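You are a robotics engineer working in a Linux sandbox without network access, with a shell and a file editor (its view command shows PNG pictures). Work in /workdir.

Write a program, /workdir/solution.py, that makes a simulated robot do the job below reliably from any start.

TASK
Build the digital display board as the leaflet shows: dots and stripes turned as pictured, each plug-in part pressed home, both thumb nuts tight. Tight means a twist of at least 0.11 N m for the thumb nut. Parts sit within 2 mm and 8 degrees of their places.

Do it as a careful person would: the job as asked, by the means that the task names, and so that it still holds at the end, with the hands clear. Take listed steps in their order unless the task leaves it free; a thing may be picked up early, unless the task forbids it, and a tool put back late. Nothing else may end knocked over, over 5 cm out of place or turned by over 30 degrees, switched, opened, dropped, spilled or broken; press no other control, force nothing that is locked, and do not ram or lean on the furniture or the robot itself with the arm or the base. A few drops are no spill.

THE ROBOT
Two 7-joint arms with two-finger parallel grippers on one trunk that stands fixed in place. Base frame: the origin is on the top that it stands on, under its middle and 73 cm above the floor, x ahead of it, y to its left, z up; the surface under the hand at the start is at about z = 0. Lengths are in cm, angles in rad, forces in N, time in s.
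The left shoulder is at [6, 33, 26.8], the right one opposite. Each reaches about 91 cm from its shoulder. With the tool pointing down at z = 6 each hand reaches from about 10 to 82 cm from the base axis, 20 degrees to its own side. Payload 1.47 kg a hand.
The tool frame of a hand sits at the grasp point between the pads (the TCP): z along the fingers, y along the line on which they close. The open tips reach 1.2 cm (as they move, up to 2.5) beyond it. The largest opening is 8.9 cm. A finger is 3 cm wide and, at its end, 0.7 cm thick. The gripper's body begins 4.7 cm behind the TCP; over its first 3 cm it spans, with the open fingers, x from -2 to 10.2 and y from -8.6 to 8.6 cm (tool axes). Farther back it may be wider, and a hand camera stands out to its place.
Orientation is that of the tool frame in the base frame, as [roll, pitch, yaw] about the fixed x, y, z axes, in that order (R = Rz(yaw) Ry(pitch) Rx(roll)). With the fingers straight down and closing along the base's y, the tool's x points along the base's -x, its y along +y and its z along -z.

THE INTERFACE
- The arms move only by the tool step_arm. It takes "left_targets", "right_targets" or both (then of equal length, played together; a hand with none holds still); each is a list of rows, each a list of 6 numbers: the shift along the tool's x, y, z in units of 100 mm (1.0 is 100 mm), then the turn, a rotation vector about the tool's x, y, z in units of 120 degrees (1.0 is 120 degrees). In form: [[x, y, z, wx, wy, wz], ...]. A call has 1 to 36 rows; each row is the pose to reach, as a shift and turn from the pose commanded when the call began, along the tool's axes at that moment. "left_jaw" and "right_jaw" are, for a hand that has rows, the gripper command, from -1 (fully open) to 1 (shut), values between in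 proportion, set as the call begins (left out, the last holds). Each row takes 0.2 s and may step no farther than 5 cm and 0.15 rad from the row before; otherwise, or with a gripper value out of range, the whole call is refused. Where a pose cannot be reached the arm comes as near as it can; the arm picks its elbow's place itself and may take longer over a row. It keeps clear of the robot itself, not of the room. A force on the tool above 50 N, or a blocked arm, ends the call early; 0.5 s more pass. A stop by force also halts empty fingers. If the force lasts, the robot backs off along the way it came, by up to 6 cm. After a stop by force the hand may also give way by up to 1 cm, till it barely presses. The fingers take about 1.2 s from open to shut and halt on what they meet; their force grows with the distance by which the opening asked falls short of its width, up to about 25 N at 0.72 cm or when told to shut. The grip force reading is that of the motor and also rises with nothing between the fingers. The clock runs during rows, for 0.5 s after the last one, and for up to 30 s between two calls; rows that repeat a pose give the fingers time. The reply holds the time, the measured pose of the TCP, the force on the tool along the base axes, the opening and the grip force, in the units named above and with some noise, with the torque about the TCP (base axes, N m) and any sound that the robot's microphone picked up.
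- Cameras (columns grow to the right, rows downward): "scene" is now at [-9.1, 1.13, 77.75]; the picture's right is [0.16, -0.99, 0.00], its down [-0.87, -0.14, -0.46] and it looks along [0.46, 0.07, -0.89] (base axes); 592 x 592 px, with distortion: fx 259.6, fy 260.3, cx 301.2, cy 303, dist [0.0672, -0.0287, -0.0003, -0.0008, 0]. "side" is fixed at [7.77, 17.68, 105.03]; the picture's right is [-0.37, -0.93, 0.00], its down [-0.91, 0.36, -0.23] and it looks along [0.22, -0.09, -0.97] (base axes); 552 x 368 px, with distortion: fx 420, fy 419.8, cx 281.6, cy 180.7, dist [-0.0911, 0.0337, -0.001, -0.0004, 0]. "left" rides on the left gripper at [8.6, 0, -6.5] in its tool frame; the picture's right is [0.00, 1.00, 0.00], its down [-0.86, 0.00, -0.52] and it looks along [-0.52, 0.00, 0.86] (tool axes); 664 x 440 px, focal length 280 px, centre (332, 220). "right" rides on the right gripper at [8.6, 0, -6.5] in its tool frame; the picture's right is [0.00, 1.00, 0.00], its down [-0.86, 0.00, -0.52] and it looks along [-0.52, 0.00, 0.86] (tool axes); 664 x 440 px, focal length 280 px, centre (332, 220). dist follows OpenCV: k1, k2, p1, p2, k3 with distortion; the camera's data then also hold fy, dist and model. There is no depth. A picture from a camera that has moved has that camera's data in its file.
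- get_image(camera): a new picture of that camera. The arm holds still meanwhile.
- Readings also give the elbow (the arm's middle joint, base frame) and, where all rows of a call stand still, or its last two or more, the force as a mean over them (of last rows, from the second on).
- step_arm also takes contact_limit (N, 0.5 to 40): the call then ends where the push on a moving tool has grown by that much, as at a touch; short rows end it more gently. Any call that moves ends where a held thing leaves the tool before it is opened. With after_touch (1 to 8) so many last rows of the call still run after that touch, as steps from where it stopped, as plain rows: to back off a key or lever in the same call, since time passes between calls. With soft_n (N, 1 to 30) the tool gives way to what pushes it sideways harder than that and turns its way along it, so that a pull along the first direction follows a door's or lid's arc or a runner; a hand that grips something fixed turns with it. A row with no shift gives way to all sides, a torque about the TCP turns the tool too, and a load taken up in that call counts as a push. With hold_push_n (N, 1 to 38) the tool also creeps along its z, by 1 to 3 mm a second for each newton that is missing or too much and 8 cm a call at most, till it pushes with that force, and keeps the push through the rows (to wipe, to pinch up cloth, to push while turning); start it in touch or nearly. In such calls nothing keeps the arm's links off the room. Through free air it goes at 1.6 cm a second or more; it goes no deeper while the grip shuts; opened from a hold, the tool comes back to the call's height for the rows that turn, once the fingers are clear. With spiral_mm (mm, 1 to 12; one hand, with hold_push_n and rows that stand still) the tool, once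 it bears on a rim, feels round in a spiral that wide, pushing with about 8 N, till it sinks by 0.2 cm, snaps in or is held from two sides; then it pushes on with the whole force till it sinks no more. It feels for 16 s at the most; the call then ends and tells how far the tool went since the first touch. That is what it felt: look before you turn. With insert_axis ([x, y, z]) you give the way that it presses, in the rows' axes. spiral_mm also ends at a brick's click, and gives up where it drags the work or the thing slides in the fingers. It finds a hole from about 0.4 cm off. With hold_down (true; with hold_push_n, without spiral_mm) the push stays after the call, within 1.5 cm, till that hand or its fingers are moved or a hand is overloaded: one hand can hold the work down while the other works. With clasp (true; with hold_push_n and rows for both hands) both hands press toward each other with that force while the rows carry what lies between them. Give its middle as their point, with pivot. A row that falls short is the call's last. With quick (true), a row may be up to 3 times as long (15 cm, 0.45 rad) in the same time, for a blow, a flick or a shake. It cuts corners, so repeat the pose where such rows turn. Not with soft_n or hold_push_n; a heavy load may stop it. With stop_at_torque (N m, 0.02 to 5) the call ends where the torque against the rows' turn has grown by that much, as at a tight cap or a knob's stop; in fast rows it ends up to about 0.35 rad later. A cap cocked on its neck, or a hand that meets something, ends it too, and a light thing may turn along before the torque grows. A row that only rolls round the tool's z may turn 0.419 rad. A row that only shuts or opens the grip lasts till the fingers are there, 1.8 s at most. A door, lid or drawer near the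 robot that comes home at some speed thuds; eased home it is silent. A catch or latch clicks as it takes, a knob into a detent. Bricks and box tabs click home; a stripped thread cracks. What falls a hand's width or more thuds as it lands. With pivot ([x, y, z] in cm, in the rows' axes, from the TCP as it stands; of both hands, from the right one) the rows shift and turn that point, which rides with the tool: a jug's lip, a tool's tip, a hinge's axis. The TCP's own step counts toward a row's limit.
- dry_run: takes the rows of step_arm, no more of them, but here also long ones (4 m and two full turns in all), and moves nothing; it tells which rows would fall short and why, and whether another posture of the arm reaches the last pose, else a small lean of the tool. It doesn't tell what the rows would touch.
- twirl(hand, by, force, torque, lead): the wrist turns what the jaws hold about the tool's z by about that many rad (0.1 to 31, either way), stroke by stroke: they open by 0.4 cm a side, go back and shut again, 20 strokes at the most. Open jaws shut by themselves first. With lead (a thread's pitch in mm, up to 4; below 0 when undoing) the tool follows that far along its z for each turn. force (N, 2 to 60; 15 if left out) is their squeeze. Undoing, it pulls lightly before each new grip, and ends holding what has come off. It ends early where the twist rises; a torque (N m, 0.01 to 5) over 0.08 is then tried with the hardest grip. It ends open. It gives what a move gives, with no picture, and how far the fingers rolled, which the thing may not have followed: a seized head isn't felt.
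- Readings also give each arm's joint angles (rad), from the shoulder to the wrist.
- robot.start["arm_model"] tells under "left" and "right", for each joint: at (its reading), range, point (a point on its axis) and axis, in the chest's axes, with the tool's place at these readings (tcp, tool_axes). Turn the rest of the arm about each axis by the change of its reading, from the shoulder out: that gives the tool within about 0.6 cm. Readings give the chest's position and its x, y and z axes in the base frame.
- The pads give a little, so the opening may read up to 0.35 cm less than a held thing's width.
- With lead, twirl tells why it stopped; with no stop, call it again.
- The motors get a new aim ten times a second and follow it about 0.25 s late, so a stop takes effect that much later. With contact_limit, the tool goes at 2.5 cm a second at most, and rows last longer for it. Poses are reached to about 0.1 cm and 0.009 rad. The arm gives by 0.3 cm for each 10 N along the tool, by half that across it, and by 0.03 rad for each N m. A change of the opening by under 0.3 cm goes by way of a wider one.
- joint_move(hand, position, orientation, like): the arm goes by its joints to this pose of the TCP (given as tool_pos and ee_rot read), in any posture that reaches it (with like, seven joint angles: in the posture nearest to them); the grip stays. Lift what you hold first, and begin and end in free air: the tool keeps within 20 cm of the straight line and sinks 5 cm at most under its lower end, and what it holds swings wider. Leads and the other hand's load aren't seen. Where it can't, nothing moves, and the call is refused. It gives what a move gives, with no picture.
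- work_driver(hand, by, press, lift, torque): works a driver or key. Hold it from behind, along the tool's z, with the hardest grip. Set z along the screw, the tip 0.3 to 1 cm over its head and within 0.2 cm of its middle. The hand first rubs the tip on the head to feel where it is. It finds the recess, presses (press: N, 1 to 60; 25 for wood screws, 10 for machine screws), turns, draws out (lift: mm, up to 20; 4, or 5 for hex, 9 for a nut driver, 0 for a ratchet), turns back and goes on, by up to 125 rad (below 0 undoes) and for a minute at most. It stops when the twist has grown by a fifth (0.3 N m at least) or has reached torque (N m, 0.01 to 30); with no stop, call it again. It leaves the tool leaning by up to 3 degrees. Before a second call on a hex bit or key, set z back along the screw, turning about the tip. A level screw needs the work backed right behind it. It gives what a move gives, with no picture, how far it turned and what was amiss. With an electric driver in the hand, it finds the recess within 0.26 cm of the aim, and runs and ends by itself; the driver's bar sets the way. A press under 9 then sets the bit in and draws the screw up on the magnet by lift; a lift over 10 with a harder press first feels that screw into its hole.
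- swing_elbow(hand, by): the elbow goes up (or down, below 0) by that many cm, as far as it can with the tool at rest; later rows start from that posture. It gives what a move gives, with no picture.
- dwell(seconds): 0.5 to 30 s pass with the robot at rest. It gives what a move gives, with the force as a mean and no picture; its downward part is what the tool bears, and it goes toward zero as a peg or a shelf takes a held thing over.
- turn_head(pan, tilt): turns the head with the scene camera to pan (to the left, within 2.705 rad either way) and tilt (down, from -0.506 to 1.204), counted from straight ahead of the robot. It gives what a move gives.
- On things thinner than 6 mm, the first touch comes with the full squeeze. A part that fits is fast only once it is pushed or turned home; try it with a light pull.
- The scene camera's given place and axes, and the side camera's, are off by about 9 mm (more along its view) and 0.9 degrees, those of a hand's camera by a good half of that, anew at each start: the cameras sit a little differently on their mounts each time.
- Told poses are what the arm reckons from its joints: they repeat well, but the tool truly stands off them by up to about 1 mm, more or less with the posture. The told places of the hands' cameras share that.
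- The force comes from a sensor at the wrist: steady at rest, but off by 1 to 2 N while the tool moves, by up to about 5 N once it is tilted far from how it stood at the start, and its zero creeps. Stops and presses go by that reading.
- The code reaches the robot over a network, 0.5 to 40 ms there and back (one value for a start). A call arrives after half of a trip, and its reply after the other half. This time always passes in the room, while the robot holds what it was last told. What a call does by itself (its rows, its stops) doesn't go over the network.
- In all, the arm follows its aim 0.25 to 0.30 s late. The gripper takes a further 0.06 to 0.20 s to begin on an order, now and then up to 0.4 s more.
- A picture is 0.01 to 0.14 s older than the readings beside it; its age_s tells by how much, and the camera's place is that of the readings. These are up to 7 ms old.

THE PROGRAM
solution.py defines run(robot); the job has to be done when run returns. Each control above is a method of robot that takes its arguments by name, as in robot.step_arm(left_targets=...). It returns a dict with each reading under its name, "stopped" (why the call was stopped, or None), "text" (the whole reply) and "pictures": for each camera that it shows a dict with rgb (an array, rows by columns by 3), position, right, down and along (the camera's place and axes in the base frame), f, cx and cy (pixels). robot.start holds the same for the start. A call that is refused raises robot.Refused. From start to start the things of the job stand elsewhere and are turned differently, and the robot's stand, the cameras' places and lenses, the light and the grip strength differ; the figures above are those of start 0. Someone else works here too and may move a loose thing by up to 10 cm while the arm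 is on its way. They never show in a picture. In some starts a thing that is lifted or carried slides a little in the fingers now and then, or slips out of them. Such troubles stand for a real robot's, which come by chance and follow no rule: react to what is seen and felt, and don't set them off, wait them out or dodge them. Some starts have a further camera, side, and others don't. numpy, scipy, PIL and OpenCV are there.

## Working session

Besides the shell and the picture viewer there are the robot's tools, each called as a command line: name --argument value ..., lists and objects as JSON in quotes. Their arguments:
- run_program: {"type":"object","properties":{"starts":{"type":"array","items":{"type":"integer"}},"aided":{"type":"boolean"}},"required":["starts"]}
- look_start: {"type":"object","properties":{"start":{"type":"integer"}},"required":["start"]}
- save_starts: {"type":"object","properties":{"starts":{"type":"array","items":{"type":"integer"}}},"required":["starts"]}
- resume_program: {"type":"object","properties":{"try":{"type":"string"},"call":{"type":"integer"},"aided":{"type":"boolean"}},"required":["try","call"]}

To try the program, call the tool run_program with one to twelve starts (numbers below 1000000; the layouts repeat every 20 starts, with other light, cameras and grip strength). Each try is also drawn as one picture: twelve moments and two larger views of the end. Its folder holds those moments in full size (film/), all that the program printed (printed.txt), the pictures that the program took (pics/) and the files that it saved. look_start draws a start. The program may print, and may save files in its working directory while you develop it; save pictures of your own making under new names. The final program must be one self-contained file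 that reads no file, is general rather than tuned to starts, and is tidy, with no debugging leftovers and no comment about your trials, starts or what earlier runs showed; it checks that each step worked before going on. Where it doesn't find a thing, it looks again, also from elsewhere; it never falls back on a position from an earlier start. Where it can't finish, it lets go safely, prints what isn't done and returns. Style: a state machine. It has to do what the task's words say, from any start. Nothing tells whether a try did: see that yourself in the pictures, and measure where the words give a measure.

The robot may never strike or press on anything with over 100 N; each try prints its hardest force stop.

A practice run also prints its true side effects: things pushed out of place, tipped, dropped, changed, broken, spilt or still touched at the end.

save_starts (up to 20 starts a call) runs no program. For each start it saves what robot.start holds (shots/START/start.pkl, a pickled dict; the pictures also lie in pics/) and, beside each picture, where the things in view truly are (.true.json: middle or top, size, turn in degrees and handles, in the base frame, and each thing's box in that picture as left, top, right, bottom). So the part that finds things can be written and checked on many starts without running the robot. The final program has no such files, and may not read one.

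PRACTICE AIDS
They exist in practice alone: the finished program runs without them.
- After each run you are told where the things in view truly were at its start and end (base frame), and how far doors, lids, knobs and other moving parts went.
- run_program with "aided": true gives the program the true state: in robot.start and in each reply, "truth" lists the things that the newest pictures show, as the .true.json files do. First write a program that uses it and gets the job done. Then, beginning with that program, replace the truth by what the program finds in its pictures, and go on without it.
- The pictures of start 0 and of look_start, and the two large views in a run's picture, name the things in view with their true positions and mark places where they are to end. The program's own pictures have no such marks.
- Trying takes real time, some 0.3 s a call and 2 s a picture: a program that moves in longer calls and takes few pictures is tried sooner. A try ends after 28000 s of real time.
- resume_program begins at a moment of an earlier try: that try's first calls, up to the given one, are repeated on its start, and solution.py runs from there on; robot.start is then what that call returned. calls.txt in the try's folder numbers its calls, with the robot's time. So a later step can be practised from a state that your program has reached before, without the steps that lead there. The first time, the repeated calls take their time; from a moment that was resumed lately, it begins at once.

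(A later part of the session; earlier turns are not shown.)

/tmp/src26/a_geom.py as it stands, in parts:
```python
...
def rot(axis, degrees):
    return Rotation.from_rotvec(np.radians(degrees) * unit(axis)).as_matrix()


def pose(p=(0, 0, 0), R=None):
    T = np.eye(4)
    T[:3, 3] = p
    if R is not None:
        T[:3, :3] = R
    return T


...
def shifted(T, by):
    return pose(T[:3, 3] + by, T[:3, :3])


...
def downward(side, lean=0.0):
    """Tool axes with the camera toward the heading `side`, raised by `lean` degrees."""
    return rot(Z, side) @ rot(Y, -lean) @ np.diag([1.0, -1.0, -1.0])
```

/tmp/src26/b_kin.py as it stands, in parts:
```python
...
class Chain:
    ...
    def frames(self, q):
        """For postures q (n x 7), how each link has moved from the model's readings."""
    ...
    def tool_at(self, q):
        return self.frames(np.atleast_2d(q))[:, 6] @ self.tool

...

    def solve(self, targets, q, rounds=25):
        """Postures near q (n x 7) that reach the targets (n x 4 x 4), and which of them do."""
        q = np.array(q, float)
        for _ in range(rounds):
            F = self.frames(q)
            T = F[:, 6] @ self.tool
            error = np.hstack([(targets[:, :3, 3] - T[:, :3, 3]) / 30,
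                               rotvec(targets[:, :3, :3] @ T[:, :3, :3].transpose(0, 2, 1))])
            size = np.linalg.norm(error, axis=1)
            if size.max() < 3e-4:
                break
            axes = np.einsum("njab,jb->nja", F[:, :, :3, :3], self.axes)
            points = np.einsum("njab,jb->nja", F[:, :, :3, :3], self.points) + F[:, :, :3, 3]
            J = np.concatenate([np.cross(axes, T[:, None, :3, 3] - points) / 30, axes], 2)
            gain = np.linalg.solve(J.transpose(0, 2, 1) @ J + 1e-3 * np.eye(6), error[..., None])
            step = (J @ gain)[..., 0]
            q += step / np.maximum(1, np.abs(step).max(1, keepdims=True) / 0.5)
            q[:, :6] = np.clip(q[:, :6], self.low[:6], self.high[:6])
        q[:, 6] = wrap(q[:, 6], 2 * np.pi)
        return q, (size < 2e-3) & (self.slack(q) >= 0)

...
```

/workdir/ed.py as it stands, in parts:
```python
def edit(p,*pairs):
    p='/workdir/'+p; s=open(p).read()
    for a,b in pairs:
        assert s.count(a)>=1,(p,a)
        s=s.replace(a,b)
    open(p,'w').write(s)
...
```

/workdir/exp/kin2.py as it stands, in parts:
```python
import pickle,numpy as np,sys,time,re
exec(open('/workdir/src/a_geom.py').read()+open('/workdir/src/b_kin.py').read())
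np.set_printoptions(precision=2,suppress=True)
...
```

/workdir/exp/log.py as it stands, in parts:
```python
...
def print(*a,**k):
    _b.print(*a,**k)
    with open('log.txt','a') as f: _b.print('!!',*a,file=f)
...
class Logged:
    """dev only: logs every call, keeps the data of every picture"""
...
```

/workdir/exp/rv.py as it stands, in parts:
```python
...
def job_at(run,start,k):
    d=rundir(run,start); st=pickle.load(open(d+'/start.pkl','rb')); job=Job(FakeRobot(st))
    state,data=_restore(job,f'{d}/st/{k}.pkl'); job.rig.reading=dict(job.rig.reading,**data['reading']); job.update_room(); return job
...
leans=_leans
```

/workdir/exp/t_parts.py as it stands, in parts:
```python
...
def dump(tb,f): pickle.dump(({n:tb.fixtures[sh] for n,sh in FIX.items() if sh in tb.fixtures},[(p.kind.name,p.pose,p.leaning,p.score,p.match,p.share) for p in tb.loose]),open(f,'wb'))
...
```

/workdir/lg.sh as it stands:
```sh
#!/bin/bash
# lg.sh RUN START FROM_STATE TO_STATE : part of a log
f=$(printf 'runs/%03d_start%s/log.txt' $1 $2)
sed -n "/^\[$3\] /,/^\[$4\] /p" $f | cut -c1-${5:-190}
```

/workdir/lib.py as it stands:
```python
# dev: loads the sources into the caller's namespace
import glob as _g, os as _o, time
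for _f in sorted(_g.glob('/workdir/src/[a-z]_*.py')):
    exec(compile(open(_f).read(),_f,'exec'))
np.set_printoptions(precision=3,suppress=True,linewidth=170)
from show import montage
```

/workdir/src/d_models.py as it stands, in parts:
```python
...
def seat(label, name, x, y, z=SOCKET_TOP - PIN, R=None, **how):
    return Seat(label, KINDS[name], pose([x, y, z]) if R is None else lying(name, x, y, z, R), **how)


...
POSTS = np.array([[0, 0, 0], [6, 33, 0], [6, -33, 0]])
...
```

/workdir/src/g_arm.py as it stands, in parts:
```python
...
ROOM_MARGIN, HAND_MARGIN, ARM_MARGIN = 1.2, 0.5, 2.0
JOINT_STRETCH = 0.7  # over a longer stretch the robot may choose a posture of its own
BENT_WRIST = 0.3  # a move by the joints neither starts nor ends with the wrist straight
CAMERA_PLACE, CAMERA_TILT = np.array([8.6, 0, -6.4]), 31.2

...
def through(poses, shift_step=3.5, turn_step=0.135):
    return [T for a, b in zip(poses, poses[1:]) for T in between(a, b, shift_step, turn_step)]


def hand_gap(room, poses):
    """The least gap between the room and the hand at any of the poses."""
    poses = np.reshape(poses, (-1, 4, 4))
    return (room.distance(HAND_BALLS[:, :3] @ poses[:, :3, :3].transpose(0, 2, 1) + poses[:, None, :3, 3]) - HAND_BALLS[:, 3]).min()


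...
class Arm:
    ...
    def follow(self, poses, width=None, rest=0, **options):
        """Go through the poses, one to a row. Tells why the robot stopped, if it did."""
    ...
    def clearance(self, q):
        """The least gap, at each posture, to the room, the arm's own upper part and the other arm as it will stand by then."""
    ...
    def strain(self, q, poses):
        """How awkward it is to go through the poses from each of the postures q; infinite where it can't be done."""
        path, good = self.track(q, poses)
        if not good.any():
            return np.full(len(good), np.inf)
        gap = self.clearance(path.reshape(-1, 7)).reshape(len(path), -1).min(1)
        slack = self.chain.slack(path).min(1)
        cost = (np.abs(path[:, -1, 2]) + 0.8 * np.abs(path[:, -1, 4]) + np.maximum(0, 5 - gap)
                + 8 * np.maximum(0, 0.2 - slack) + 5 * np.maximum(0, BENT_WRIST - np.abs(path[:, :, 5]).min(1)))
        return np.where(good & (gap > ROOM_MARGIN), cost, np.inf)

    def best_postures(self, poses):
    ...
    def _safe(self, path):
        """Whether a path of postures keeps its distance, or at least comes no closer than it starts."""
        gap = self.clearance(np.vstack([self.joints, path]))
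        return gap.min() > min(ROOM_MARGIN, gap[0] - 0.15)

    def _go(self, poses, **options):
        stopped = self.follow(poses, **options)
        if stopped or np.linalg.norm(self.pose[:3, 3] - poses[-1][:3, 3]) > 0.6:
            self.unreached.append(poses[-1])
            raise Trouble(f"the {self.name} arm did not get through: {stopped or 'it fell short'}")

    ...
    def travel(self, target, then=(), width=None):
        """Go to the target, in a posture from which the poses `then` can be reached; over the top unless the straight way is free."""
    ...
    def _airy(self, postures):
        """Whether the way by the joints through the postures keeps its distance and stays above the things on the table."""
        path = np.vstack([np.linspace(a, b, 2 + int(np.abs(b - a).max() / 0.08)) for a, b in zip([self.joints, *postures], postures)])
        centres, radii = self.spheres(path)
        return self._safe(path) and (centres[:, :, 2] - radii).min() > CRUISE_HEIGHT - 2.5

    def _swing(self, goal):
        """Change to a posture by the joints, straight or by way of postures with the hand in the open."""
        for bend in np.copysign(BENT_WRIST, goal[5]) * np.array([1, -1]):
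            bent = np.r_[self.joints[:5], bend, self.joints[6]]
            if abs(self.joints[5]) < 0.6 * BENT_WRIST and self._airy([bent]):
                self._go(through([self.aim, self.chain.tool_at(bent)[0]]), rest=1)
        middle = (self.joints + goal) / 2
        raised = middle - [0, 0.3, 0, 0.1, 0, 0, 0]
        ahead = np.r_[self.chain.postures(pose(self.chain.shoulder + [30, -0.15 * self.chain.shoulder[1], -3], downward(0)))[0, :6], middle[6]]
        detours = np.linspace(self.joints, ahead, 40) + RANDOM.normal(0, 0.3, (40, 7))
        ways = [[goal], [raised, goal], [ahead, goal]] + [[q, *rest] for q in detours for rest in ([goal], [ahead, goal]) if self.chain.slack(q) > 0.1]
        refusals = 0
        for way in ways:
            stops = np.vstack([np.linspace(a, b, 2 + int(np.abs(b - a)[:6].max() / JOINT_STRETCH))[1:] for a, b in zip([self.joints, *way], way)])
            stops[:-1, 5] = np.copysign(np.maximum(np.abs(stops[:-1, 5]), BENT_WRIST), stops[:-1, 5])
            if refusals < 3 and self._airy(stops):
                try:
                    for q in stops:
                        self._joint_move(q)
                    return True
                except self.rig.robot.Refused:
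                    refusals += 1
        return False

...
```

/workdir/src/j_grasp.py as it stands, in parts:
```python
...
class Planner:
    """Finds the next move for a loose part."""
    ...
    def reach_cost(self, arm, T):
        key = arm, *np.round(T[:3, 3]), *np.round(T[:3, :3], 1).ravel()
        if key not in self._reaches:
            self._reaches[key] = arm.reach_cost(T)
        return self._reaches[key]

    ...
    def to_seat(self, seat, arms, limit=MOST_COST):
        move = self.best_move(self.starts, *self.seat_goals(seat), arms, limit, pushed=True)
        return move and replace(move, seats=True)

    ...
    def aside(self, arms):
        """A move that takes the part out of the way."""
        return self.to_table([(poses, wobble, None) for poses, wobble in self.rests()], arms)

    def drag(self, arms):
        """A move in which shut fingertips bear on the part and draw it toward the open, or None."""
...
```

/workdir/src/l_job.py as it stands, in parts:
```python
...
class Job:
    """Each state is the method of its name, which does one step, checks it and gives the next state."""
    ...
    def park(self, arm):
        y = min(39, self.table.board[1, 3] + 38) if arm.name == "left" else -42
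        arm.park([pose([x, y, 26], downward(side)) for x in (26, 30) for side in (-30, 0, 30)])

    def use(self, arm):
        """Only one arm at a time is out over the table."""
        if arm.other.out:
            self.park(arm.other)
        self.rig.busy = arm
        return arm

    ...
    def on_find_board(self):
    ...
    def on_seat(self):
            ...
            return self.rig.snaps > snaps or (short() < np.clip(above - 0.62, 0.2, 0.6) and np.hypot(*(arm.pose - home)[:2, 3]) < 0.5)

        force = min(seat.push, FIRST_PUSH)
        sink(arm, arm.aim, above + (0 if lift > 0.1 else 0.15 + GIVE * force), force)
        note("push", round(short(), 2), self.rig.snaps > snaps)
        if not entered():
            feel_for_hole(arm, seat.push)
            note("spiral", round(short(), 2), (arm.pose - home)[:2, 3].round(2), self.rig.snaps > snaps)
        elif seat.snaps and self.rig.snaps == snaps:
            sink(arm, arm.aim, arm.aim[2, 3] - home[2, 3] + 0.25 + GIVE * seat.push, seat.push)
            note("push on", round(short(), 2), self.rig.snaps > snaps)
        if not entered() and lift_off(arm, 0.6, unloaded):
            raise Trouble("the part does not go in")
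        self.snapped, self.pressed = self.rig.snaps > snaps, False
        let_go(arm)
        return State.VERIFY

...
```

```bash
cd /workdir; cat src/h_scene.py | head -40; grep -n "HAND_BALLS\|HAND_TIPS" src/d_models.py; sed -n '/^HAND_BALLS/,/^$/p' src/d_models.py; grep -n -B3 "fell short" runs/032_start{87,96}/log.txt | cut -c1-250 | grep -v "^--" | grep "out of\|reach"
```

```text
# ----------------------------------------------------------------------------
# Finding the fixtures
# ----------------------------------------------------------------------------

FACING_ROBOT = rot(Z, -90)
PLAN_STEP = 0.5
PLAN = np.stack(np.meshgrid(np.arange(-5, 70, PLAN_STEP), np.arange(-65, 60, PLAN_STEP), [0.0], indexing="ij"), -1)[:, :, 0]


def rough_board(pictures):
    """Where pictures of any camera show a green board with a navy rim, or None."""
    green, navy, bare = np.zeros((3, *PLAN.shape[:2]), np.float32)
    for picture in pictures:
        local = apply(inv(told_pose(picture)), PLAN + 1.3 * Z)
        flat = local[..., :2] / np.maximum(local[..., 2:], 1)
        square = np.sum(flat ** 2, -1, keepdims=True)
        k1, k2 = picture.get("dist", (0, 0))[:2]
        pixels = flat * (1 + k1 * square + k2 * square ** 2) * picture["f"] + [picture["cx"], picture["cy"]]
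        pixels = np.where((square < 2.2) & (local[..., 2:] > 1), pixels, -9).astype(np.float32)
        colour = log_colour(np.asarray(picture["rgb"]))
        a, b = cv2.split(cv2.remap(colour[..., :2] - colour_cast(colour), pixels, None, cv2.INTER_LINEAR))
        green += (a < -0.15) & (b > 0.05)
        navy += (a < -0.08) & (b < -0.15)
        bare += (a > 0.13) & (b > 0.18)

    def within(layer, length, width):
        size = int(length / PLAN_STEP) | 1, int(width / PLAN_STEP) | 1
        return cv2.boxFilter(layer, -1, size, normalize=False, borderType=cv2.BORDER_CONSTANT) * PLAN_STEP ** 2

    score = (2 * within(green, 19, 12) - within(green, 29, 20) + 2 * (within(navy, 24, 14) - within(navy, 17, 10))
             - within(bare, 22, 12))
    return pose(PLAN.reshape(-1, 3)[score.argmax()], FACING_ROBOT) if score.max() > 25 else None


def evidence(views, paint, z):
    """For each point of the plan at the height z, how much better the paint explains it than what is known so far."""
    total, count = np.zeros((2, *PLAN.shape[:2]), np.float32)
    for view in views:
        at = view.offsets(view.project(PLAN + z * Z))
236:# Spheres round the hand in the tool frame (x, y, z, radius); the last HAND_TIPS are the fingers.
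237:HAND_BALLS = np.array([[0, 0, -13, 5], [0, 2.5, -8.5, 4], [0, -2.5, -8.5, 4], [0, 6, -5, 2.6], [0, -6, -5, 2.6],
239:HAND_TIPS = 3
HAND_BALLS = np.array([[0, 0, -13, 5], [0, 2.5, -8.5, 4], [0, -2.5, -8.5, 4], [0, 6, -5, 2.6], [0, -6, -5, 2.6],
                       [8.9, 0, -6.8, 2.3], [6, 0, -10, 2.3], [0, 2.5, -2, 2.2], [0, -2.5, -2, 2.2], [0, 0, 0.8, 1.7]])
HAND_TIPS = 3

runs/032_start87/log.txt-313-   #228 381 st l3 jaw=0.57 p=[14.38,25.92,9.71] F=[0.5,0.1,-0.6] w=1.96  left hand out of reach, approached as far as the arm can: row 2 (row 2: the arm would meet the robot's body; short by 1.9 cm and 0.0 rad)
runs/032_start96/log.txt-1067-   #786 1471 st r3 jaw=0.39 p=[2.8,-43.36,9.0] F=[-2.0,-1.6,0.8] w=2.72  right hand out of reach, approached as far as the arm can: row 2 (row 2: the arm would meet the robot's body; short by 1.7 cm and 0.0 rad)
runs/032_start96/log.txt-1088-   #800 1496 st r3 jaw=0.39 p=[4.56,-43.58,8.62] F=[-1.4,-1.8,0.8] w=2.68  right hand out of reach, approached as far as the arm can: row 2 (row 2: the arm would meet the robot's body; short by 1.3 cm and 0.0 rad)
runs/032_start96/log.txt-1155-   #838 1558 st r11 jaw=0.39 p=[1.35,-43.62,10.55] F=[-2.4,-1.3,0.5] w=2.68  right hand out of reach, approached as far as the arm can: row 9 (row 9: the arm would meet the robot's body; short by 1.2 cm and 0.122 rad)
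```

```bash
cd /workdir; cat src/j_grasp.py
```

```text
# ----------------------------------------------------------------------------
# Choosing how to hold a part
# ----------------------------------------------------------------------------

WIDE_GAP, TIGHT_GAP = 0.45, 0.22
REGRASP, FAIR_COST, MOST_COST = 3.0, 7.5, 12.0
BARE = Relief([])


def finger_points(width, gap):
    """Points over the room that the fingers take up while they shut on a width from a gap on each side."""
    back = np.array([0.2, 0.55, 0.9, 1.3, 1.8, 2.4, 3.0])
    plate = [(x, 0) for x in np.linspace(-1.4, 1.4, 11)] + [(x, z) for x in (-1.58, 1.58) for z in back]
    rib = [(x, z) for x in (-0.8, 0, 0.8) for z in (1.1, 1.9, 2.8)]
    link = [(x, z) for x in (-2, 0, 2) for z in (4.0, 5.2)]
    layers = [(plate, y) for y in np.linspace(0.04, gap + 0.62, 4)] + [(rib, gap + 1), (rib, gap + 1.32), (link, 0.3), (link, gap + 1.6)]
    return np.float32([(x, side * (width / 2 + y), fingertip(width) - z) for outline, y in layers for x, z in outline for side in (-1, 1)])


def way_out(T):
    """The direction nearest to straight up in which open fingers at T slide off what is between them."""
    return unit(Z - T[2, 1] * T[:3, 1])


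def awkwardness(R):
    """What it costs to work with the tool's axes so (... x 3 x 3); infinite if the hand would lie on the table."""
    lean, tilt = np.degrees(np.arctan2(R[..., 2, 0], -R[..., 2, 2])), np.degrees(np.arcsin(np.abs(R[..., 2, 1]).clip(0, 1)))
    cost = np.where(lean > 0, lean / 62, lean / 36) ** 2 + (tilt / 22) ** 2
    return np.where((lean > -39) & (lean < 72) & (tilt < 46), cost, np.inf)


def crowding(R, places, width, gap, relief, room=None):
    """What it costs that the hand comes near things, with the tool's axes R and the TCP at each of the places."""
    places = np.float32(places)
    cost = np.full(len(places), np.inf)
    balls = HAND_BALLS[:-HAND_TIPS]
    if room and hand_gap(room, pose(places.mean(0), R)) < 0:
        return cost
    fingers = finger_points(width, gap) @ np.float32(R.T)
    lowest = fingers[np.argsort(fingers[:, 2])[:100:6]]
    if abs(R[2, 1]) > 0.1:
        fingers = np.vstack([fingers] + [fingers[::3] + np.float32(lift * way_out(R)) for lift in (0.6, 1.5)])
    left = np.flatnonzero(places[:, 2] + lowest[0, 2] > 0)
    for points in (lowest, fingers):
        points = places[left, None] + points
        cells = relief.cells(points)
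        tops = relief.over(cells, 0.1)
        clear = (points[..., 2] - tops).min(1)
        free_of = (points[..., 2] - tops - 0.07 * (tops > 0)).min(1) > 0
        left, points, cells, clear = (values[free_of] for values in (left, points, cells, clear))
    near = sum(weight * ((points[..., 2] - relief.over(cells, margin)).min(1) < 0) for margin, weight in ((0.2, 1.0), (0.3, 0.6), (0.5, 0.3)))
    body = relief.under_balls(places[left, None] + balls[:, :3] @ R.T, balls[:, 3]).min(1)
    cost[left] = np.where(body > 0.25, near + 4 * np.maximum(0, 0.2 - clear) + 0.8 * np.maximum(0, 1.3 - body), np.inf)
    return cost


class Grip:
    """One way of turning the hand to a part, with all the places for the pads on it that hold it."""

    def __init__(self, kind, closing, approach, width, face, area):
        self.width = width
        self.axes = np.array([np.cross(closing, approach), closing, approach]).T
        aside, deep = np.stack(np.meshgrid(np.arange(-2.2, 2.21, 0.2), np.arange(-1.5, 2.3, 0.1))).reshape(2, -1, 1)
        inside, behind = 1.48 - np.abs(face @ self.axes[:, 0] - aside), deep - 0.12 - face @ approach
        covered = (inside > 0) & (behind > 0) & (inside + behind > 0.15)
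        held = area * covered.mean(1)
        keep = (held > min(0.1, 0.4 * area)) & (behind.min(1) < 0.7)
        covered, aside, deep, held = covered[keep] / covered[keep].sum(1, keepdims=True), aside[keep], deep[keep], held[keep]
        self.places = kind.middle + aside * self.axes[:, 0] + (deep - fingertip(width)) * approach
        self.patches = covered @ face
        self.spans = np.sqrt(np.maximum(covered @ np.sum(face ** 2, 1) - np.sum(self.patches ** 2, 1), 0)) + 0.12
        self.costs = 4 * np.exp(-held / min(0.45, 0.6 * area)) + 0.5 * np.exp(-held / 1.5) + 0.25 * np.abs(aside[:, 0])

    def tool(self, i):
        return pose(self.places[i], self.axes)

    def leverage(self, T):
        """What it costs that a push from above, with the part at T, turns it in the fingers."""
        return (np.linalg.norm(self.patches @ T[:2, :3].T, axis=1) / self.spans) ** 2


def grips_for(kind, roll):
    """All the ways to turn the hand to a part; those across a round one start from `roll` degrees."""
    def spots(half):
        n = max(3, min(round(half / 0.04), 24))
        return (np.arange(n) + 0.5) * 2 * half / n - half

    grips = []
    for turn in range(0, 360 // kind.spins, 15 if kind.round else 90):
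        R = rot(Z, turn + roll)
        width, breadth = np.abs(R[:2, :2].T) @ kind.size[:2] if not kind.round else (kind.size[0], 0.35)
        face = np.array([a * R[:, 1] + z * Z for a in ([0] if kind.round else spots(breadth / 2)) for z in spots(kind.half[2])])
        if width < FULL_OPENING - 2:
            grips += [(R[:, 0], rot(R[:, 0], lean) @ -Z, width, face, breadth * kind.size[2]) for lean in np.arange(0, 360, 7.5)]
    if kind.name == "cell":
        face = np.array([(x, y, 0) for x in spots(1) for y in spots(1) if x * x + y * y < 1])
        grips.append((Z, -Y, kind.size[2], face, np.pi))
    grips += [(-closing, *rest) for closing, *rest in grips if kind.spins == 2]
    if kind.name == "pane":
        return [grip for grip in grips if grip[1][2] < -0.999]
    return grips


def released(poses, cost=0.0):
    """Where a part may be let go so as to end at the poses, and what each of these costs."""
    drops = (0.03, 0.3, 0.6)
    return np.array([shifted(T, drop * Z) for drop in drops for T in poses]), cost + np.repeat([0, 0.9, 1.45], len(poses))


@dataclass
class Move:
    """An arm takes a part from one pose to another with the tool at `hold` in the part's frame."""

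    cost: float
    arm: Arm
    hold: np.ndarray
    width: float
    gap: float
    start: np.ndarray
    goal: np.ndarray
    seats: bool = False
    twists: bool = False


class Planner:
    """Finds the next move for a loose part."""

    def __init__(self, rig, table, part, relief=None):
        self.rig, self.table, self.kind = rig, table, part.kind
        self.relief = relief or table.relief(without=[part])
        self.pose, self.roll = part.pose, 0.0
        if self.kind.round and abs(part.pose[2, 2]) < 0.97:
            self.roll = wrap(heading(part.pose[2, :2]) - 90, 15)
            if not self.kind.pins:
                self.pose, self.roll = part.pose @ self.kind.turned(rot(Z, self.roll)), 0.0
        self.starts = np.array([self.pose @ T for T in self.kind.same])
        self.ways = grips_for(self.kind, self.roll)
        self.axes = np.array([[np.cross(closing, approach), closing, approach] for closing, approach, *_ in self.ways]).transpose(0, 2, 1)
        self._grips, self._reaches = {}, {}

    def grip(self, i):
        if i not in self._grips:
            self._grips[i] = Grip(self.kind, *self.ways[i])
        return self._grips[i]

    def reach_cost(self, arm, T):
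        key = arm, *np.round(T[:3, 3]), *np.round(T[:3, :3], 1).ravel()
        if key not in self._reaches:
            self._reaches[key] = arm.reach_cost(T)
        return self._reaches[key]

    def _end(self, grip, poses, costs, relief, gaps, among):
        """For one end of a move: (pose, gap) of each way to stand there, and the costs of these for each place of the pads."""
        ends = [(k, gap) for k in np.flatnonzero(costs < costs.min() + 1.5) for gap in gaps]
        rows = np.full((len(ends), len(among)), np.inf)
        for row, (k, gap) in zip(rows, ends):
            row[among] = costs[k] + (gap < gaps[0]) + crowding(poses[k][:3, :3] @ grip.axes, apply(poses[k], grip.places[among]), grip.width,
                                                               gap, relief, None if relief is BARE else self.rig.room)
        return [(poses[k], gap) for k, gap in ends], rows

    def best_move(self, starts, goals, extras=0.0, arms=(None,), limit=MOST_COST, reliefs=(None, None), pushed=False):
        """The cheapest move from one of the starts to one of the goals, or None. Without arms, reach is left out."""
        picks, puts = (awkwardness(np.array(poses)[None, :, :3, :3] @ self.axes[:, None]) for poses in (starts, goals))
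        puts = puts + extras
        bounds = picks.min(1) + puts.min(1)
        best = None
        for i in np.argsort(bounds):
            if bounds[i] + 0.8 > limit:
                break
            grip = self.grip(i)
            among = grip.costs + bounds[i] < limit
            if not among.any():
                continue
            first, first_costs = self._end(grip, starts, picks[i], reliefs[0] or self.relief, (WIDE_GAP, TIGHT_GAP), among)
            first_costs += grip.costs
            among = first_costs.min(0) + puts[i].min() < limit
            if not among.any():
                continue
            last, last_costs = self._end(grip, goals, puts[i], reliefs[1] or self.relief, (TIGHT_GAP,), among)
            last_costs += [grip.leverage(T) * (1 if pushed else 0.1) for T, _ in last]
            for arm in arms:
                move = self._reached(arm, grip, (first, last), (first_costs.copy(), last_costs.copy()), reliefs, limit)
                if move:
                    best, limit = move, move.cost - (0.5 if arm else 0.2)
        return best

    def _reached(self, arm, grip, ends, costs, reliefs, limit):
        """The cheapest move with this grip that the arm can make. Reach is worked out only where it may matter."""
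        checked = set(), set()
        while True:
            total = costs[0].min(0) + costs[1].min(0) + (0.4 if arm and arm is not self.rig.busy else 0)
            j = total.argmin()
            if total[j] >= limit:
                return None
            rows = [cost[:, j].argmin() for cost in costs]
            pending = [side for side in (0, 1) if arm and reliefs[side] is not BARE and rows[side] not in checked[side]]
            if not pending:
                (start, gap), (goal, _) = ends[0][rows[0]], ends[1][rows[1]]
                return Move(total[j], arm, grip.tool(j), grip.width, gap, start, goal)
            side = pending[0]
            T = ends[side][rows[side]][0]
            alike = [k for k, (other, _) in enumerate(ends[side]) if np.array_equal(other, T)]
            checked[side].update(alike)
            costs[side][alike] += 0.35 * max(0, self.reach_cost(arm, T @ grip.tool(j)) - 0.8)

    def seat_goals(self, seat):
        """The poses at which the part may be let go at its seat, and what each costs."""
        T = self.table.board @ seat.place
        lifts = [0] + [seat.drop] * bool(seat.drop)
        return [shifted(T, lift * Z) @ same for lift in lifts for same in self.kind.same], np.repeat(2.0 * (np.array(lifts) > 0), len(self.kind.same))

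    def to_seat(self, seat, arms, limit=MOST_COST):
        move = self.best_move(self.starts, *self.seat_goals(seat), arms, limit, pushed=True)
        return move and replace(move, seats=True)

    def rests(self):
        """The firm ways to lie at the origin of a table: for each the poses that are alike, and what its wobble costs."""
        rolls = self.kind.round and self.kind.pins
        for rest, firmness in zip(self.kind.rests, self.kind.firmness):
            if firmness > 0.2:
                turns = range(0, 360 // self.kind.spins, 15) if rolls and abs(rest[2, 2]) < 0.1 else [0]
                for turn in turns:
                    yield [rest @ self.kind.turned(rot(Z, turn - self.roll)) @ T for T in self.kind.same], 0.3 / firmness

    def prospects(self, seat, arms):
        """For each firm rest on a bare table: the cost of all the moves from there to the seat, and the first of them."""
        rests = list(self.rests())
        moves = [self.best_move(poses, *self.seat_goals(seat), arms, reliefs=(BARE, None), pushed=True) for poses, _ in rests]
        costs = [move.cost + wobble if move else np.inf for move, (_, wobble) in zip(moves, rests)]
        for _ in range(2 * (len(rests) < 20 and any(moves))):
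            goals, extras = (np.concatenate(values) for values in zip(*[released(poses, cost) for (poses, _), cost in zip(rests, costs)]))
            for i, (poses, wobble) in enumerate(rests):
                move = self.best_move(poses, goals, extras, limit=min(costs[i] - REGRASP - wobble - 0.1, 3 * MOST_COST), reliefs=(BARE, BARE))
                if move:
                    moves[i], costs[i] = move, move.cost + REGRASP + wobble
        return [(poses, cost, move) for (poses, _), cost, move in zip(rests, costs, moves) if move]

    def free_spots(self, count=6):
        """Bare places on the table with room for a hand, the roomiest and nearest first."""
        board = self.table.board[:3, 3]
        spots = PLAN[::3, ::3].reshape(-1, 3)
        spots = spots[(spots[:, 0] > 13) & (spots[:, 0] < board[0] + 12) & (np.abs(spots[:, 1] - board[1]) < 42)]
        room = sum(self.relief.at(spots, margin) == 0 for margin in (3, 4, 5, 7)) * (self.relief.at(spots, 3) == 0)
        worth = room + np.minimum(self.rig.room.distance(spots + 2 * Z), 16) / 3
        worth -= (np.linalg.norm(spots - self.pose[:3, 3], axis=1) + np.abs(spots[:, 1] - board[1])) / 20
        worth[room == 0] = -np.inf
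        chosen = []
        while len(chosen) < count and np.isfinite(worth.max()):
            chosen.append(spots[worth.argmax()])
            worth[np.linalg.norm(spots - chosen[-1], axis=1) < 9] = -np.inf
        return chosen

    def strain(self, T, width, arms, gap=WIDE_GAP):
        """What it costs the best of the arms to have its tool at T."""
        cost = awkwardness(T[:3, :3])
        cost += crowding(T[:3, :3], [T[:3, 3]], width, gap, self.relief, self.rig.room)[0] if np.isfinite(cost) else 0
        return cost + 0.35 * min(arm.reach_cost(T) for arm in arms) if np.isfinite(cost) else np.inf

    def _placed(self, move, following):
        """A move with its goal put on the best bare spot, or None. It costs more if the following move can't start there."""
        flipped = replace(move, hold=move.hold @ pose(R=rot(Z, 180)))
        moves = [move] + [flipped] * bool(self.strain(move.start @ flipped.hold, move.width, [move.arm], move.gap) < 3)
        fallback, next_arms = None, [following.arm] if following and following.arm else self.rig.arms.values()
        for spot in self.free_spots():
            options = []
            for T in (pose(spot, rot(Z, turn)) for turn in range(0, 360, 30)):
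                costs = [self.strain(T @ move.goal @ move.hold, move.width, [move.arm], TIGHT_GAP) for move in moves]
                if np.isfinite(min(costs)):
                    then = self.strain(T @ following.start @ following.hold, following.width, next_arms) if following else 0
                    options.append((then, min(costs), replace(moves[np.argmin(costs)], goal=T @ move.goal)))
            if options:
                then, _, best = min(options, key=lambda option: min(option[0], 99) + option[1])
                if np.isfinite(then):
                    return best
                if not fallback and np.linalg.norm((best.goal - best.start)[:2, 3]) > 9:
                    fallback = replace(best, cost=best.cost + REGRASP)
        return fallback

    def to_table(self, prospects, arms, limit=np.inf):
        """The best move to a bare spot, with the cost of the moves that follow it."""
        best = None
        for poses, later, following in sorted(prospects, key=lambda prospect: prospect[1]):
            move = self.best_move(self.starts, *released(poses), arms, min(MOST_COST, limit - REGRASP - later), (None, BARE))
            move = move and self._placed(replace(move, cost=move.cost + REGRASP + later), following)
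            if move and move.cost < limit:
                best, limit = move, move.cost - 0.5
        return best

    def next_move(self, seat, arms, fair=FAIR_COST):
        """The move to the seat, or else one that turns or shifts the part first; None if there is neither."""
        direct = self.to_seat(seat, arms)
        if direct and direct.cost < fair:
            return direct
        return self.to_table(self.prospects(seat, arms), arms, direct.cost + 2 if direct else np.inf) or direct

    def aside(self, arms):
        """A move that takes the part out of the way."""
        return self.to_table([(poses, wobble, None) for poses, wobble in self.rests()], arms)

    def drag(self, arms):
        """A move in which shut fingertips bear on the part and draw it toward the open, or None."""
        skin, corners = (apply(self.pose, points) for points in (self.kind.shape.skin(0.3)[0], self.kind.body.corners))
        crest = corners[corners[:, 2] > corners[:, 2].max() - 0.05].mean(0)
        options = []
        for way in (rot(Z, turn) @ X for turn in range(0, 360, 15)):
            rolls = self.kind.round and abs(self.pose[2, 2]) < 0.3 and abs(self.pose[:3, 2] @ way) < 0.95
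            shift = (1 if rolls else 3) * way
            if all((self.relief.at(skin + t * shift, -0.1) < skin[:, 2] + 0.15).all() for t in (0.3, 0.6, 1)):
                hemmed = sum(np.mean(self.relief.at(skin + shift, margin) > corners[:, 2].min() + 0.2) for margin in (0.5, 1, 2, 3))
                hemmed -= min(self.rig.room.distance(crest + shift), 16) / 4
                for side, ahead in product(range(0, 360, 15), (0, 0.3)):
                    T = pose(crest + ahead * way + fingertip(0) * Z, downward(side))
                    cost = crowding(T[:3, :3], T[:3, 3] + [0 * shift, shift], 0, 0, self.relief, self.rig.room).sum()
                    options.append((cost + 4 * hemmed + 2 * ahead, T, shift))
        for cost, T, shift in sorted(options, key=lambda option: option[0])[:40]:
            arm = min(arms, key=lambda arm: arm.reach_cost(T, shifted(T, shift)))
            if np.isfinite(cost + arm.reach_cost(T, shifted(T, shift))):
                return Move(cost, arm, inv(self.pose) @ T, 0, 0, self.pose, shifted(self.pose, shift))
        return None

    def carry_on(self, move, seat):
        """The move with a new goal that suits the way the part now sits in the hand, or None.

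        The goal is the seat; without one, a bare spot or the place that the part came from.
        """
        if seat:
            goals, extras = self.seat_goals(seat)
        else:
            rests = [(T, wobble) for poses, wobble in self.rests() for T in poses] + [(self.kind.rests[0], 9)]
            rest = min(rests, key=lambda rest: rest[1] + awkwardness((rest[0] @ move.hold)[:3, :3]))[0]
            goals = [move.start] + [pose(spot, rot(Z, turn)) @ rest for spot in self.free_spots(2) for turn in range(0, 360, 45)]
            extras = np.r_[-9 if self.kind.name in HOMES else 9, np.zeros(len(goals) - 1)]
        costs = [extra + self.strain(shifted(T @ move.hold, 0.15 * Z), move.width, [move.arm], TIGHT_GAP) for T, extra in zip(goals, extras)]
        return replace(move, goal=goals[np.argmin(costs)], seats=bool(seat)) if np.isfinite(min(costs)) else None
```

```bash
cd /workdir; sed -n '/^STAND/,$p' src/d_models.py | head -50; grep -n "POSTS" src/d_models.py; ./lg.sh 32 87 56 66 150 | grep -v "^   #.*\(dw\|jo\)" | head -50
```

```text
STAND = Shape([disc(9.9, 5.5, "black", n=16), disc(7, 9, "black", n=12), block(20, 5.3, 2.6, "black", x=-2.7, z=8.1),
               disc(4, 75, "black", n=8).moved(pose([-0.5, 0, 10], rot(Y, -9))),
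               *[disc(width, height, "paper", x=x, y=y, n=16) for x, y, _ in POSTS[1:] for width, height in ((9.6, 20), (12.8, 1.2))]], 0.3)


def room_shape(board, leaflets):
    """What the arms keep clear of, from the board's place and the poses that the leaflet may have."""
    walls = [block(400, 100, 280, "paper", y=board[1] + 61.5 + 50, z=-80), block(100, 400, 280, "paper", x=board[0] + 39 + 50, z=-80)]
    columns = [disc(14.8, 20, "paper", x=x, y=y, n=16) for x, y, _ in POSTS[1:]]  # the robot keeps this far from itself
    return Shape(walls + columns + STAND.solids[:4] + [solid.moved(T) for T in leaflets for solid in LEAFLET.solids])


# Spheres round the hand in the tool frame (x, y, z, radius); the last HAND_TIPS are the fingers.
HAND_BALLS = np.array([[0, 0, -13, 5], [0, 2.5, -8.5, 4], [0, -2.5, -8.5, 4], [0, 6, -5, 2.6], [0, -6, -5, 2.6],
                       [8.9, 0, -6.8, 2.3], [6, 0, -10, 2.3], [0, 2.5, -2, 2.2], [0, -2.5, -2, 2.2], [0, 0, 0.8, 1.7]])
HAND_TIPS = 3


def fingertip(opening):
    """How far the fingers reach beyond the TCP."""
    return np.sqrt(5.5 ** 2 - (opening / 2 - 0.9) ** 2) - 3.03


def finger_solids(opening):
    """The plate, the rib and the links of both fingers, in the tool frame."""
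    y, z = 0.51 * opening - 0.014, fingertip(opening)

    def rib(half, outline):
        return prism(outline, -half, half, "black").moved(pose(R=np.array([Y, Z, X]).T))

    plate = [(-1.6, z - 4.1), (-1.6, z - 0.23), (-1.37, z), (1.37, z), (1.6, z - 0.23), (1.6, z - 4.1)]
    finger = [prism(plate, -y - 0.62, -y, "black").moved(pose(R=rot(X, 90))),
              rib(0.8, oblong(y + 0.96, z - 2.4, 0.69, 2.48)),
              rib(2.3, [(y + 0.1, z - 4.4), (y + 0.7, z - 3.9), (y + 1.5, z - 4.2), (y + 1.6, z - 5.0), (2.7, -7.5), (0.3, -7.5)]),
              rib(1.1, [(y, z - 3.4), (y + 1.5, z - 3.4), (0.6 * y + 4.5, -5.5), (0.6 * y + 0.7, -5.5)])]
    return finger + [solid.moved(pose(R=rot(Z, 180))) for solid in finger]
223:POSTS = np.array([[0, 0, 0], [6, 33, 0], [6, -33, 0]])
226:               *[disc(width, height, "paper", x=x, y=y, n=16) for x, y, _ in POSTS[1:] for width, height in ((9.6, 20), (12.8, 1.2))]], 0.3)
232:    columns = [disc(14.8, 20, "paper", x=x, y=y, n=16) for x, y, _ in POSTS[1:]]  # the robot keeps this far from itself
[56] call 237 CHOOSE short chip 
[57] call 237 INSPECT short chip 
   #238 397 st l2 jaw=-1.0 p=[9.03,15.04,7.52] F=[-0.2,-0.1,0.8] w=8.88  
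   #239 pic 54 left e=[-0.07 -0.03 -0.05] [ 0 -3 -1]
   #240 399 st l4  p=[18.13,15.1,7.49] F=[-0.4,0.2,0.9] w=8.88  
   #241 pic 55 left e=[ 0.03  0.03 -0.08] [-1  1 -1]
  . review short chip -> short chip [13.59 26.08  0.77] up 1.00 yaw -12 m 5.8 s 0.72 l 0 moved [-0.01  0.01  0.  ]
[58] call 241 PLAN short chip 
!! short chip: there is no way to take hold of the part
[59] call 241 RECOVER short chip 
   #243 403 st l1  p=[18.17,15.02,10.97] F=[-0.6,0.2,0.9] w=8.88  
[60] call 243 CHOOSE short chip 
[61] call 243 INSPECT short chip 
   #244 404 st l2 jaw=-1.0 p=[18.02,14.99,7.66] F=[-0.5,0.3,0.9] w=8.88  
   #245 pic 56 left e=[-0.07 -0.09  0.09] [4 3 2]
   #246 406 st l4  p=[9.13,15.12,7.52] F=[-0.3,0.3,0.7] w=8.88  
   #247 pic 57 left e=[ 0.04  0.04 -0.05] [2 0 0]
  . review short chip -> short chip [13.57 26.08  0.77] up 1.00 yaw -12 m 5.8 s 0.73 l 0 moved [-0.02  0.    0.  ]
[62] call 247 PLAN short chip 
!! short chip: there is no way to take hold of the part
[63] call 247 RECOVER short chip 
   #249 410 st l1  p=[9.14,15.13,10.9] F=[-0.1,0.3,0.9] w=8.88  
[64] call 249 CHOOSE short chip 
[65] call 249 INSPECT short chip 
   #250 411 st l2 jaw=-1.0 p=[9.09,15.15,7.56] F=[-0.4,0.0,1.2] w=8.88  
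   #251 pic 58 left e=[ 0.02  0.07 -0.01] [ 2 -1  2]
   #252 413 st l4  p=[18.14,14.98,7.56] F=[-0.5,0.3,0.9] w=8.88  
   #253 pic 59 left e=[ 0.07 -0.1  -0.01] [0 0 2]
  . review short chip -> short chip [13.58 26.06  0.77] up 1.00 yaw -12 m 5.8 s 0.72 l 0 moved [ 0.01 -0.02  0.  ]
[66] call 253 PLAN short chip 
```

View /workdir/runs/032_start87/film/11_500s.png

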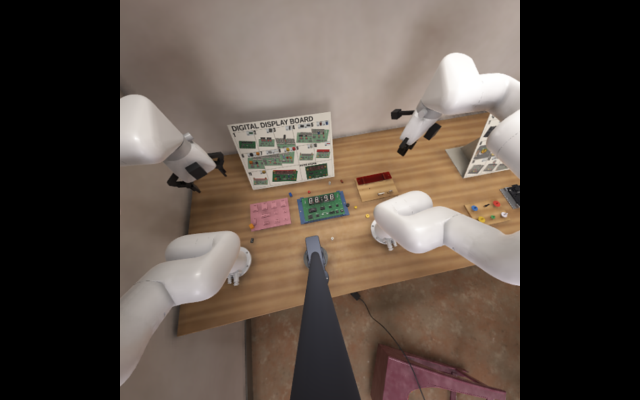

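```bash
cd /workdir; grep -n "^\[4[7-9]\]\|^\[5[0-5]\]" runs/032_start87/log.txt | cut -c1-170; cat > /tmp/a.py <<'E'
from rv import *
job=job_at(32,87,58); p=job.part; pl=Planner(job.rig,job.table,p)
for arm in job.arms:
    m=pl.to_seat(job.seat,[arm],30); print(arm.name,m and (round(m.cost,1),leans(m.start@m.hold),leans(m.goal@m.hold),m.width))
    m=pl.aside([arm]); print(' aside',m and (round(m.cost,1),leans(m.start@m.hold),m.width))
    m=pl.drag([arm]); print(' drag',m and (round(m.cost,1),leans(m.start@m.hold),(m.goal-m.start)[:3,3]))
    for lean in (0,15,30,45,60,-15,-30):
        print(lean,' '.join(f'{arm.reach_cost(pose(p.middle+[0,0,2],downward(s,lean))):4.1f}' for s in range(0,360,30)))
for lean in (0,15,30,45,60,-15,-30):
    print(lean,' '.join(f'{hand_gap(job.rig.room,pose(p.middle+[0,0,2],downward(s,lean))):4.1f}' for s in range(0,360,30)))
print(job.rig.arms['left'].parked)
E
./py /tmp/a.py
```

```text
301:[47] call 219 INSPECT short chip 
309:[48] call 225 PLAN short chip 
310:[49] call 225 PICK short chip left cost 10.8 w 1.0 gap 0.45 -12/-30/0 > 60/-30/0 seats=False at [13.6 26.1 -0. ]
315:[50] call 228 RECOVER short chip 
318:[51] call 230 CHOOSE short chip 
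319:[52] call 230 INSPECT short chip 
326:[53] call 235 PLAN short chip 
327:[54] call 235 PICK short chip left cost 16.5 w 1.0 gap 0.45 168/60/0 > 120/60/0 seats=False at [13.6 26.1 -0. ]
329:[55] call 235 RECOVER short chip 
left None
 aside (np.float64(8.3), '-12/-30/0', np.float64(1.0000000000000004))
 drag None
0  inf  inf  inf  inf  inf  inf  inf  inf  inf  inf  inf  inf
15  inf  inf  inf  inf  inf  inf  inf  inf  inf  inf  inf  inf
30  inf  inf  inf  inf  inf  inf  inf  inf  inf  inf  inf  inf
45  inf  inf  inf  inf  inf  inf  inf  inf  inf  inf  inf  inf
60  inf  inf  inf  inf  inf  8.1  inf  inf  inf  inf  inf  inf
-15  inf  inf  inf  inf  inf  inf  inf  inf  inf  inf  inf  inf
-30  inf  inf  inf  inf  inf  inf  inf  inf  inf  inf  4.8  4.7
right None
 aside None
 drag None
0  inf  inf  inf  inf  inf  inf  inf  inf  inf  inf  inf  inf
15  inf  inf  inf  inf  inf  inf  inf  inf  inf  inf  inf  inf
30  inf  inf  inf  inf  inf  inf  inf  inf  inf  inf  inf  inf
45  inf  inf  inf  inf  inf  inf  inf  inf  inf  inf  inf  inf
60  inf  inf  inf  inf  inf  inf  inf  inf  inf  inf  inf  inf
-15  inf  inf  inf  inf  inf  inf  inf  inf  inf  inf  inf  inf
-30  inf  inf  inf  inf  inf  inf  inf  inf  inf  inf  inf  inf
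0 -2.6 -5.0 -5.3 -2.9 -6.4 -7.1 -2.6 -5.0 -5.3 -2.9 -2.0 -2.0
15 -4.3 -5.7 -4.5 -2.0 -5.3 -5.7 -2.6 -4.1 -5.7 -4.3 -5.2 -5.2
30 -5.8 -6.0 -3.8 -1.5 -3.3 -3.5 -1.9 -3.1 -5.8 -5.5 -7.8 -8.1
45 -6.6 -6.0 -2.9 -0.3 -0.7 -0.7 -0.3 -2.2 -5.7 -6.2 -9.1 -9.9
60 -6.8 -5.9 -2.2  0.5  0.6  0.6  0.8 -1.5 -5.3 -6.9 -8.9 -9.8
-15 -1.0 -4.1 -5.7 -4.3 -6.4 -7.3 -4.3 -5.7 -4.5 -1.6  0.6  0.9
-30  0.2 -3.1 -5.8 -5.5 -7.8 -8.1 -5.8 -6.0 -3.8 -0.4  0.9  0.9
[ 0.101 -0.853  0.009  2.628  0.005  1.365  0.634]
```

```bash
cd /workdir; python3 - <<'E'
from ed import *
edit('src/b_kin.py',
('''            axes = np.einsum("njab,jb->nja", F[:, :, :3, :3], self.axes)
            points = np.einsum("njab,jb->nja", F[:, :, :3, :3], self.points) + F[:, :, :3, 3]
            J = np.concatenate([np.cross(axes, T[:, None, :3, 3] - points) / 30, axes], 2)
''','''            J = self._jacobians(F)
'''),
('''    def solve(self, targets, q, rounds=25):''','''    def _jacobians(self, F):
        axes = np.einsum("njab,jb->nja", F[:, :, :3, :3], self.axes)
        points = np.einsum("njab,jb->nja", F[:, :, :3, :3], self.points) + F[:, :, :3, 3]
        return np.concatenate([np.cross(axes, (F[:, 6] @ self.tool)[:, None, :3, 3] - points) / 30, axes], 2)

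    def agility(self, q):
        """How freely the tool can move from each posture: 0 at a singular one, about 0.4 at best."""
        J = self._jacobians(self.frames(np.atleast_2d(q)))
        return np.sqrt(np.abs(np.linalg.eigvalsh(J.transpose(0, 2, 1) @ J)[:, 0]))

    def solve(self, targets, q, rounds=25):'''))
edit('src/g_arm.py',
('''BENT_WRIST = 0.3  # a move by the joints neither starts nor ends with the wrist straight
''','''LEAST_AGILITY = 0.115  # nearer to a singular posture the arm may lurch
'''),
('''        gap = self.clearance(path.reshape(-1, 7)).reshape(len(path), -1).min(1)
        slack = self.chain.slack(path).min(1)
        cost = (np.abs(path[:, -1, 2]) + 0.8 * np.abs(path[:, -1, 4]) + np.maximum(0, 5 - gap)
                + 8 * np.maximum(0, 0.2 - slack) + 5 * np.maximum(0, BENT_WRIST - np.abs(path[:, :, 5]).min(1)))
        return np.where(good & (gap > ROOM_MARGIN), cost, np.inf)
''','''        gap, agility, slack = (measure(path.reshape(-1, 7)).reshape(len(path), -1).min(1)
                               for measure in (self.clearance, self.chain.agility, self.chain.slack))
        cost = (np.abs(path[:, -1, 2]) + 0.8 * np.abs(path[:, -1, 4]) + np.maximum(0, 5 - gap)
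                + 8 * np.maximum(0, 0.2 - slack) + 25 * np.maximum(0, 0.22 - agility) + (path[:, -1, 5] < 0))
        return np.where(good & (gap > ROOM_MARGIN) & (agility > LEAST_AGILITY + 0.025), cost, np.inf)
'''),
('''        """Whether a path of postures keeps its distance, or at least comes no closer than it starts."""
        gap = self.clearance(np.vstack([self.joints, path]))
        return gap.min() > min(ROOM_MARGIN, gap[0] - 0.15)
''','''        """Whether a path of postures keeps off the room and singular postures, or at least comes no closer than it starts."""
        path = np.vstack([self.joints, path])
        agility = self.chain.agility(path)
        if agility.min() < min(LEAST_AGILITY, agility[0] - 0.005):
            return False
        gap = self.clearance(path)
        return gap.min() > min(ROOM_MARGIN, gap[0] - 0.15)
'''),
('''        for bend in np.copysign(BENT_WRIST, goal[5]) * np.array([1, -1]):
            bent = np.r_[self.joints[:5], bend, self.joints[6]]
            if abs(self.joints[5]) < 0.6 * BENT_WRIST and self._airy([bent]):
                self._go(through([self.aim, self.chain.tool_at(bent)[0]]), rest=1)
        middle''','''        middle'''),
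('''        ways = [[goal], [raised, goal], [ahead, goal]] + [[q, *rest] for q in detours for rest in ([goal], [ahead, goal]) if self.chain.slack(q) > 0.1]
''','''        ways = [[goal], [raised, goal], [ahead, goal]]
        for base, roll in product((middle, ahead), sorted((0, 2.7, -2.7), key=lambda roll: abs(roll - middle[4]))):
            wrists = [(wrist[4] * near + roll * (1 - near), np.copysign(0.8, wrist[5])) for wrist, near in ((self.joints, 1), (self.joints, 0), (goal, 0), (goal, 1))]
            ways.append([np.r_[base[0], -0.65, base[2], 2.3, wrist, middle[6]] for wrist in wrists] + [goal])
        ways += [[q, *rest] for q in detours for rest in ([goal], [ahead, goal]) if self.chain.slack(q) > 0.1]
'''),
('''            stops[:-1, 5] = np.copysign(np.maximum(np.abs(stops[:-1, 5]), BENT_WRIST), stops[:-1, 5])
''',''))
edit('src/l_job.py',
('''        elif seat.snaps and self.rig.snaps == snaps:
''','''        elif seat.snaps:
'''))
E
cat > exp/selfcol.py <<'E'
def run(robot):
    cv2.setNumThreads(1)
    rb=Logged(robot); job=rb.job=Job(rb); rb.state=0
    job.on_find_board(); rng=np.random.default_rng(int(abs(robot.start['right_tool_pos'][0])*100)); out=[]
    job.park(job.rig.arms['left']); arm=job.use(job.rig.arms['right']); c=arm.chain; home=None
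    t0=_time.time()
    for it in range(400):
        if len(out)>=70: break
        d=rng.uniform(-140,100); r=rot(Z,d)@X; lean=rng.choice([rng.uniform(-38,-10),rng.uniform(10,70),rng.uniform(25,70)])
        side=d+(180 if lean>0 else 0)+rng.uniform(-55,55)
        T=pose(POSTS[2]+5*r+rng.uniform(3.5,6)*Z,downward(side,lean)); A=shifted(T,15*r); 
        try:
            arm.travel(shifted(A,4*Z),[A],width=rng.choice([0,2.0]))
            arm.follow(through([arm.aim,A]))
            q0=arm.joints
            st=arm.follow(through([A,T],0.6),contact_limit=8,rest=1)
            txt=job.rig.reading['text']
            out.append(dict(q=arm.joints,q0=q0,T=arm.pose,A=A,goal=T,w=arm.opening,st=st,txt=[l for l in txt.split('\n') if 'reach' in l],d=d,side=side,lean=lean))
            arm.aim=arm.pose; arm.follow(through([arm.aim,A,shifted(A,4*Z)],2))
        except (Trouble,rb.Refused) as e:
            arm.aim=arm.pose; arm.unreached=[]
        _pickle.dump(out,open('col.pkl','wb'))
    _b.print(len(out),it)
E
grep -n "def downward" -A4 src/a_geom.py; ./mk.sh exp/selfcol.py
```

```text
70:def downward(side, lean=0.0):
71-    """Tool axes with the camera toward the heading `side`, raised by `lean` degrees."""
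72-    return rot(Z, side) @ rot(Y, -lean) @ np.diag([1.0, -1.0, -1.0])
```

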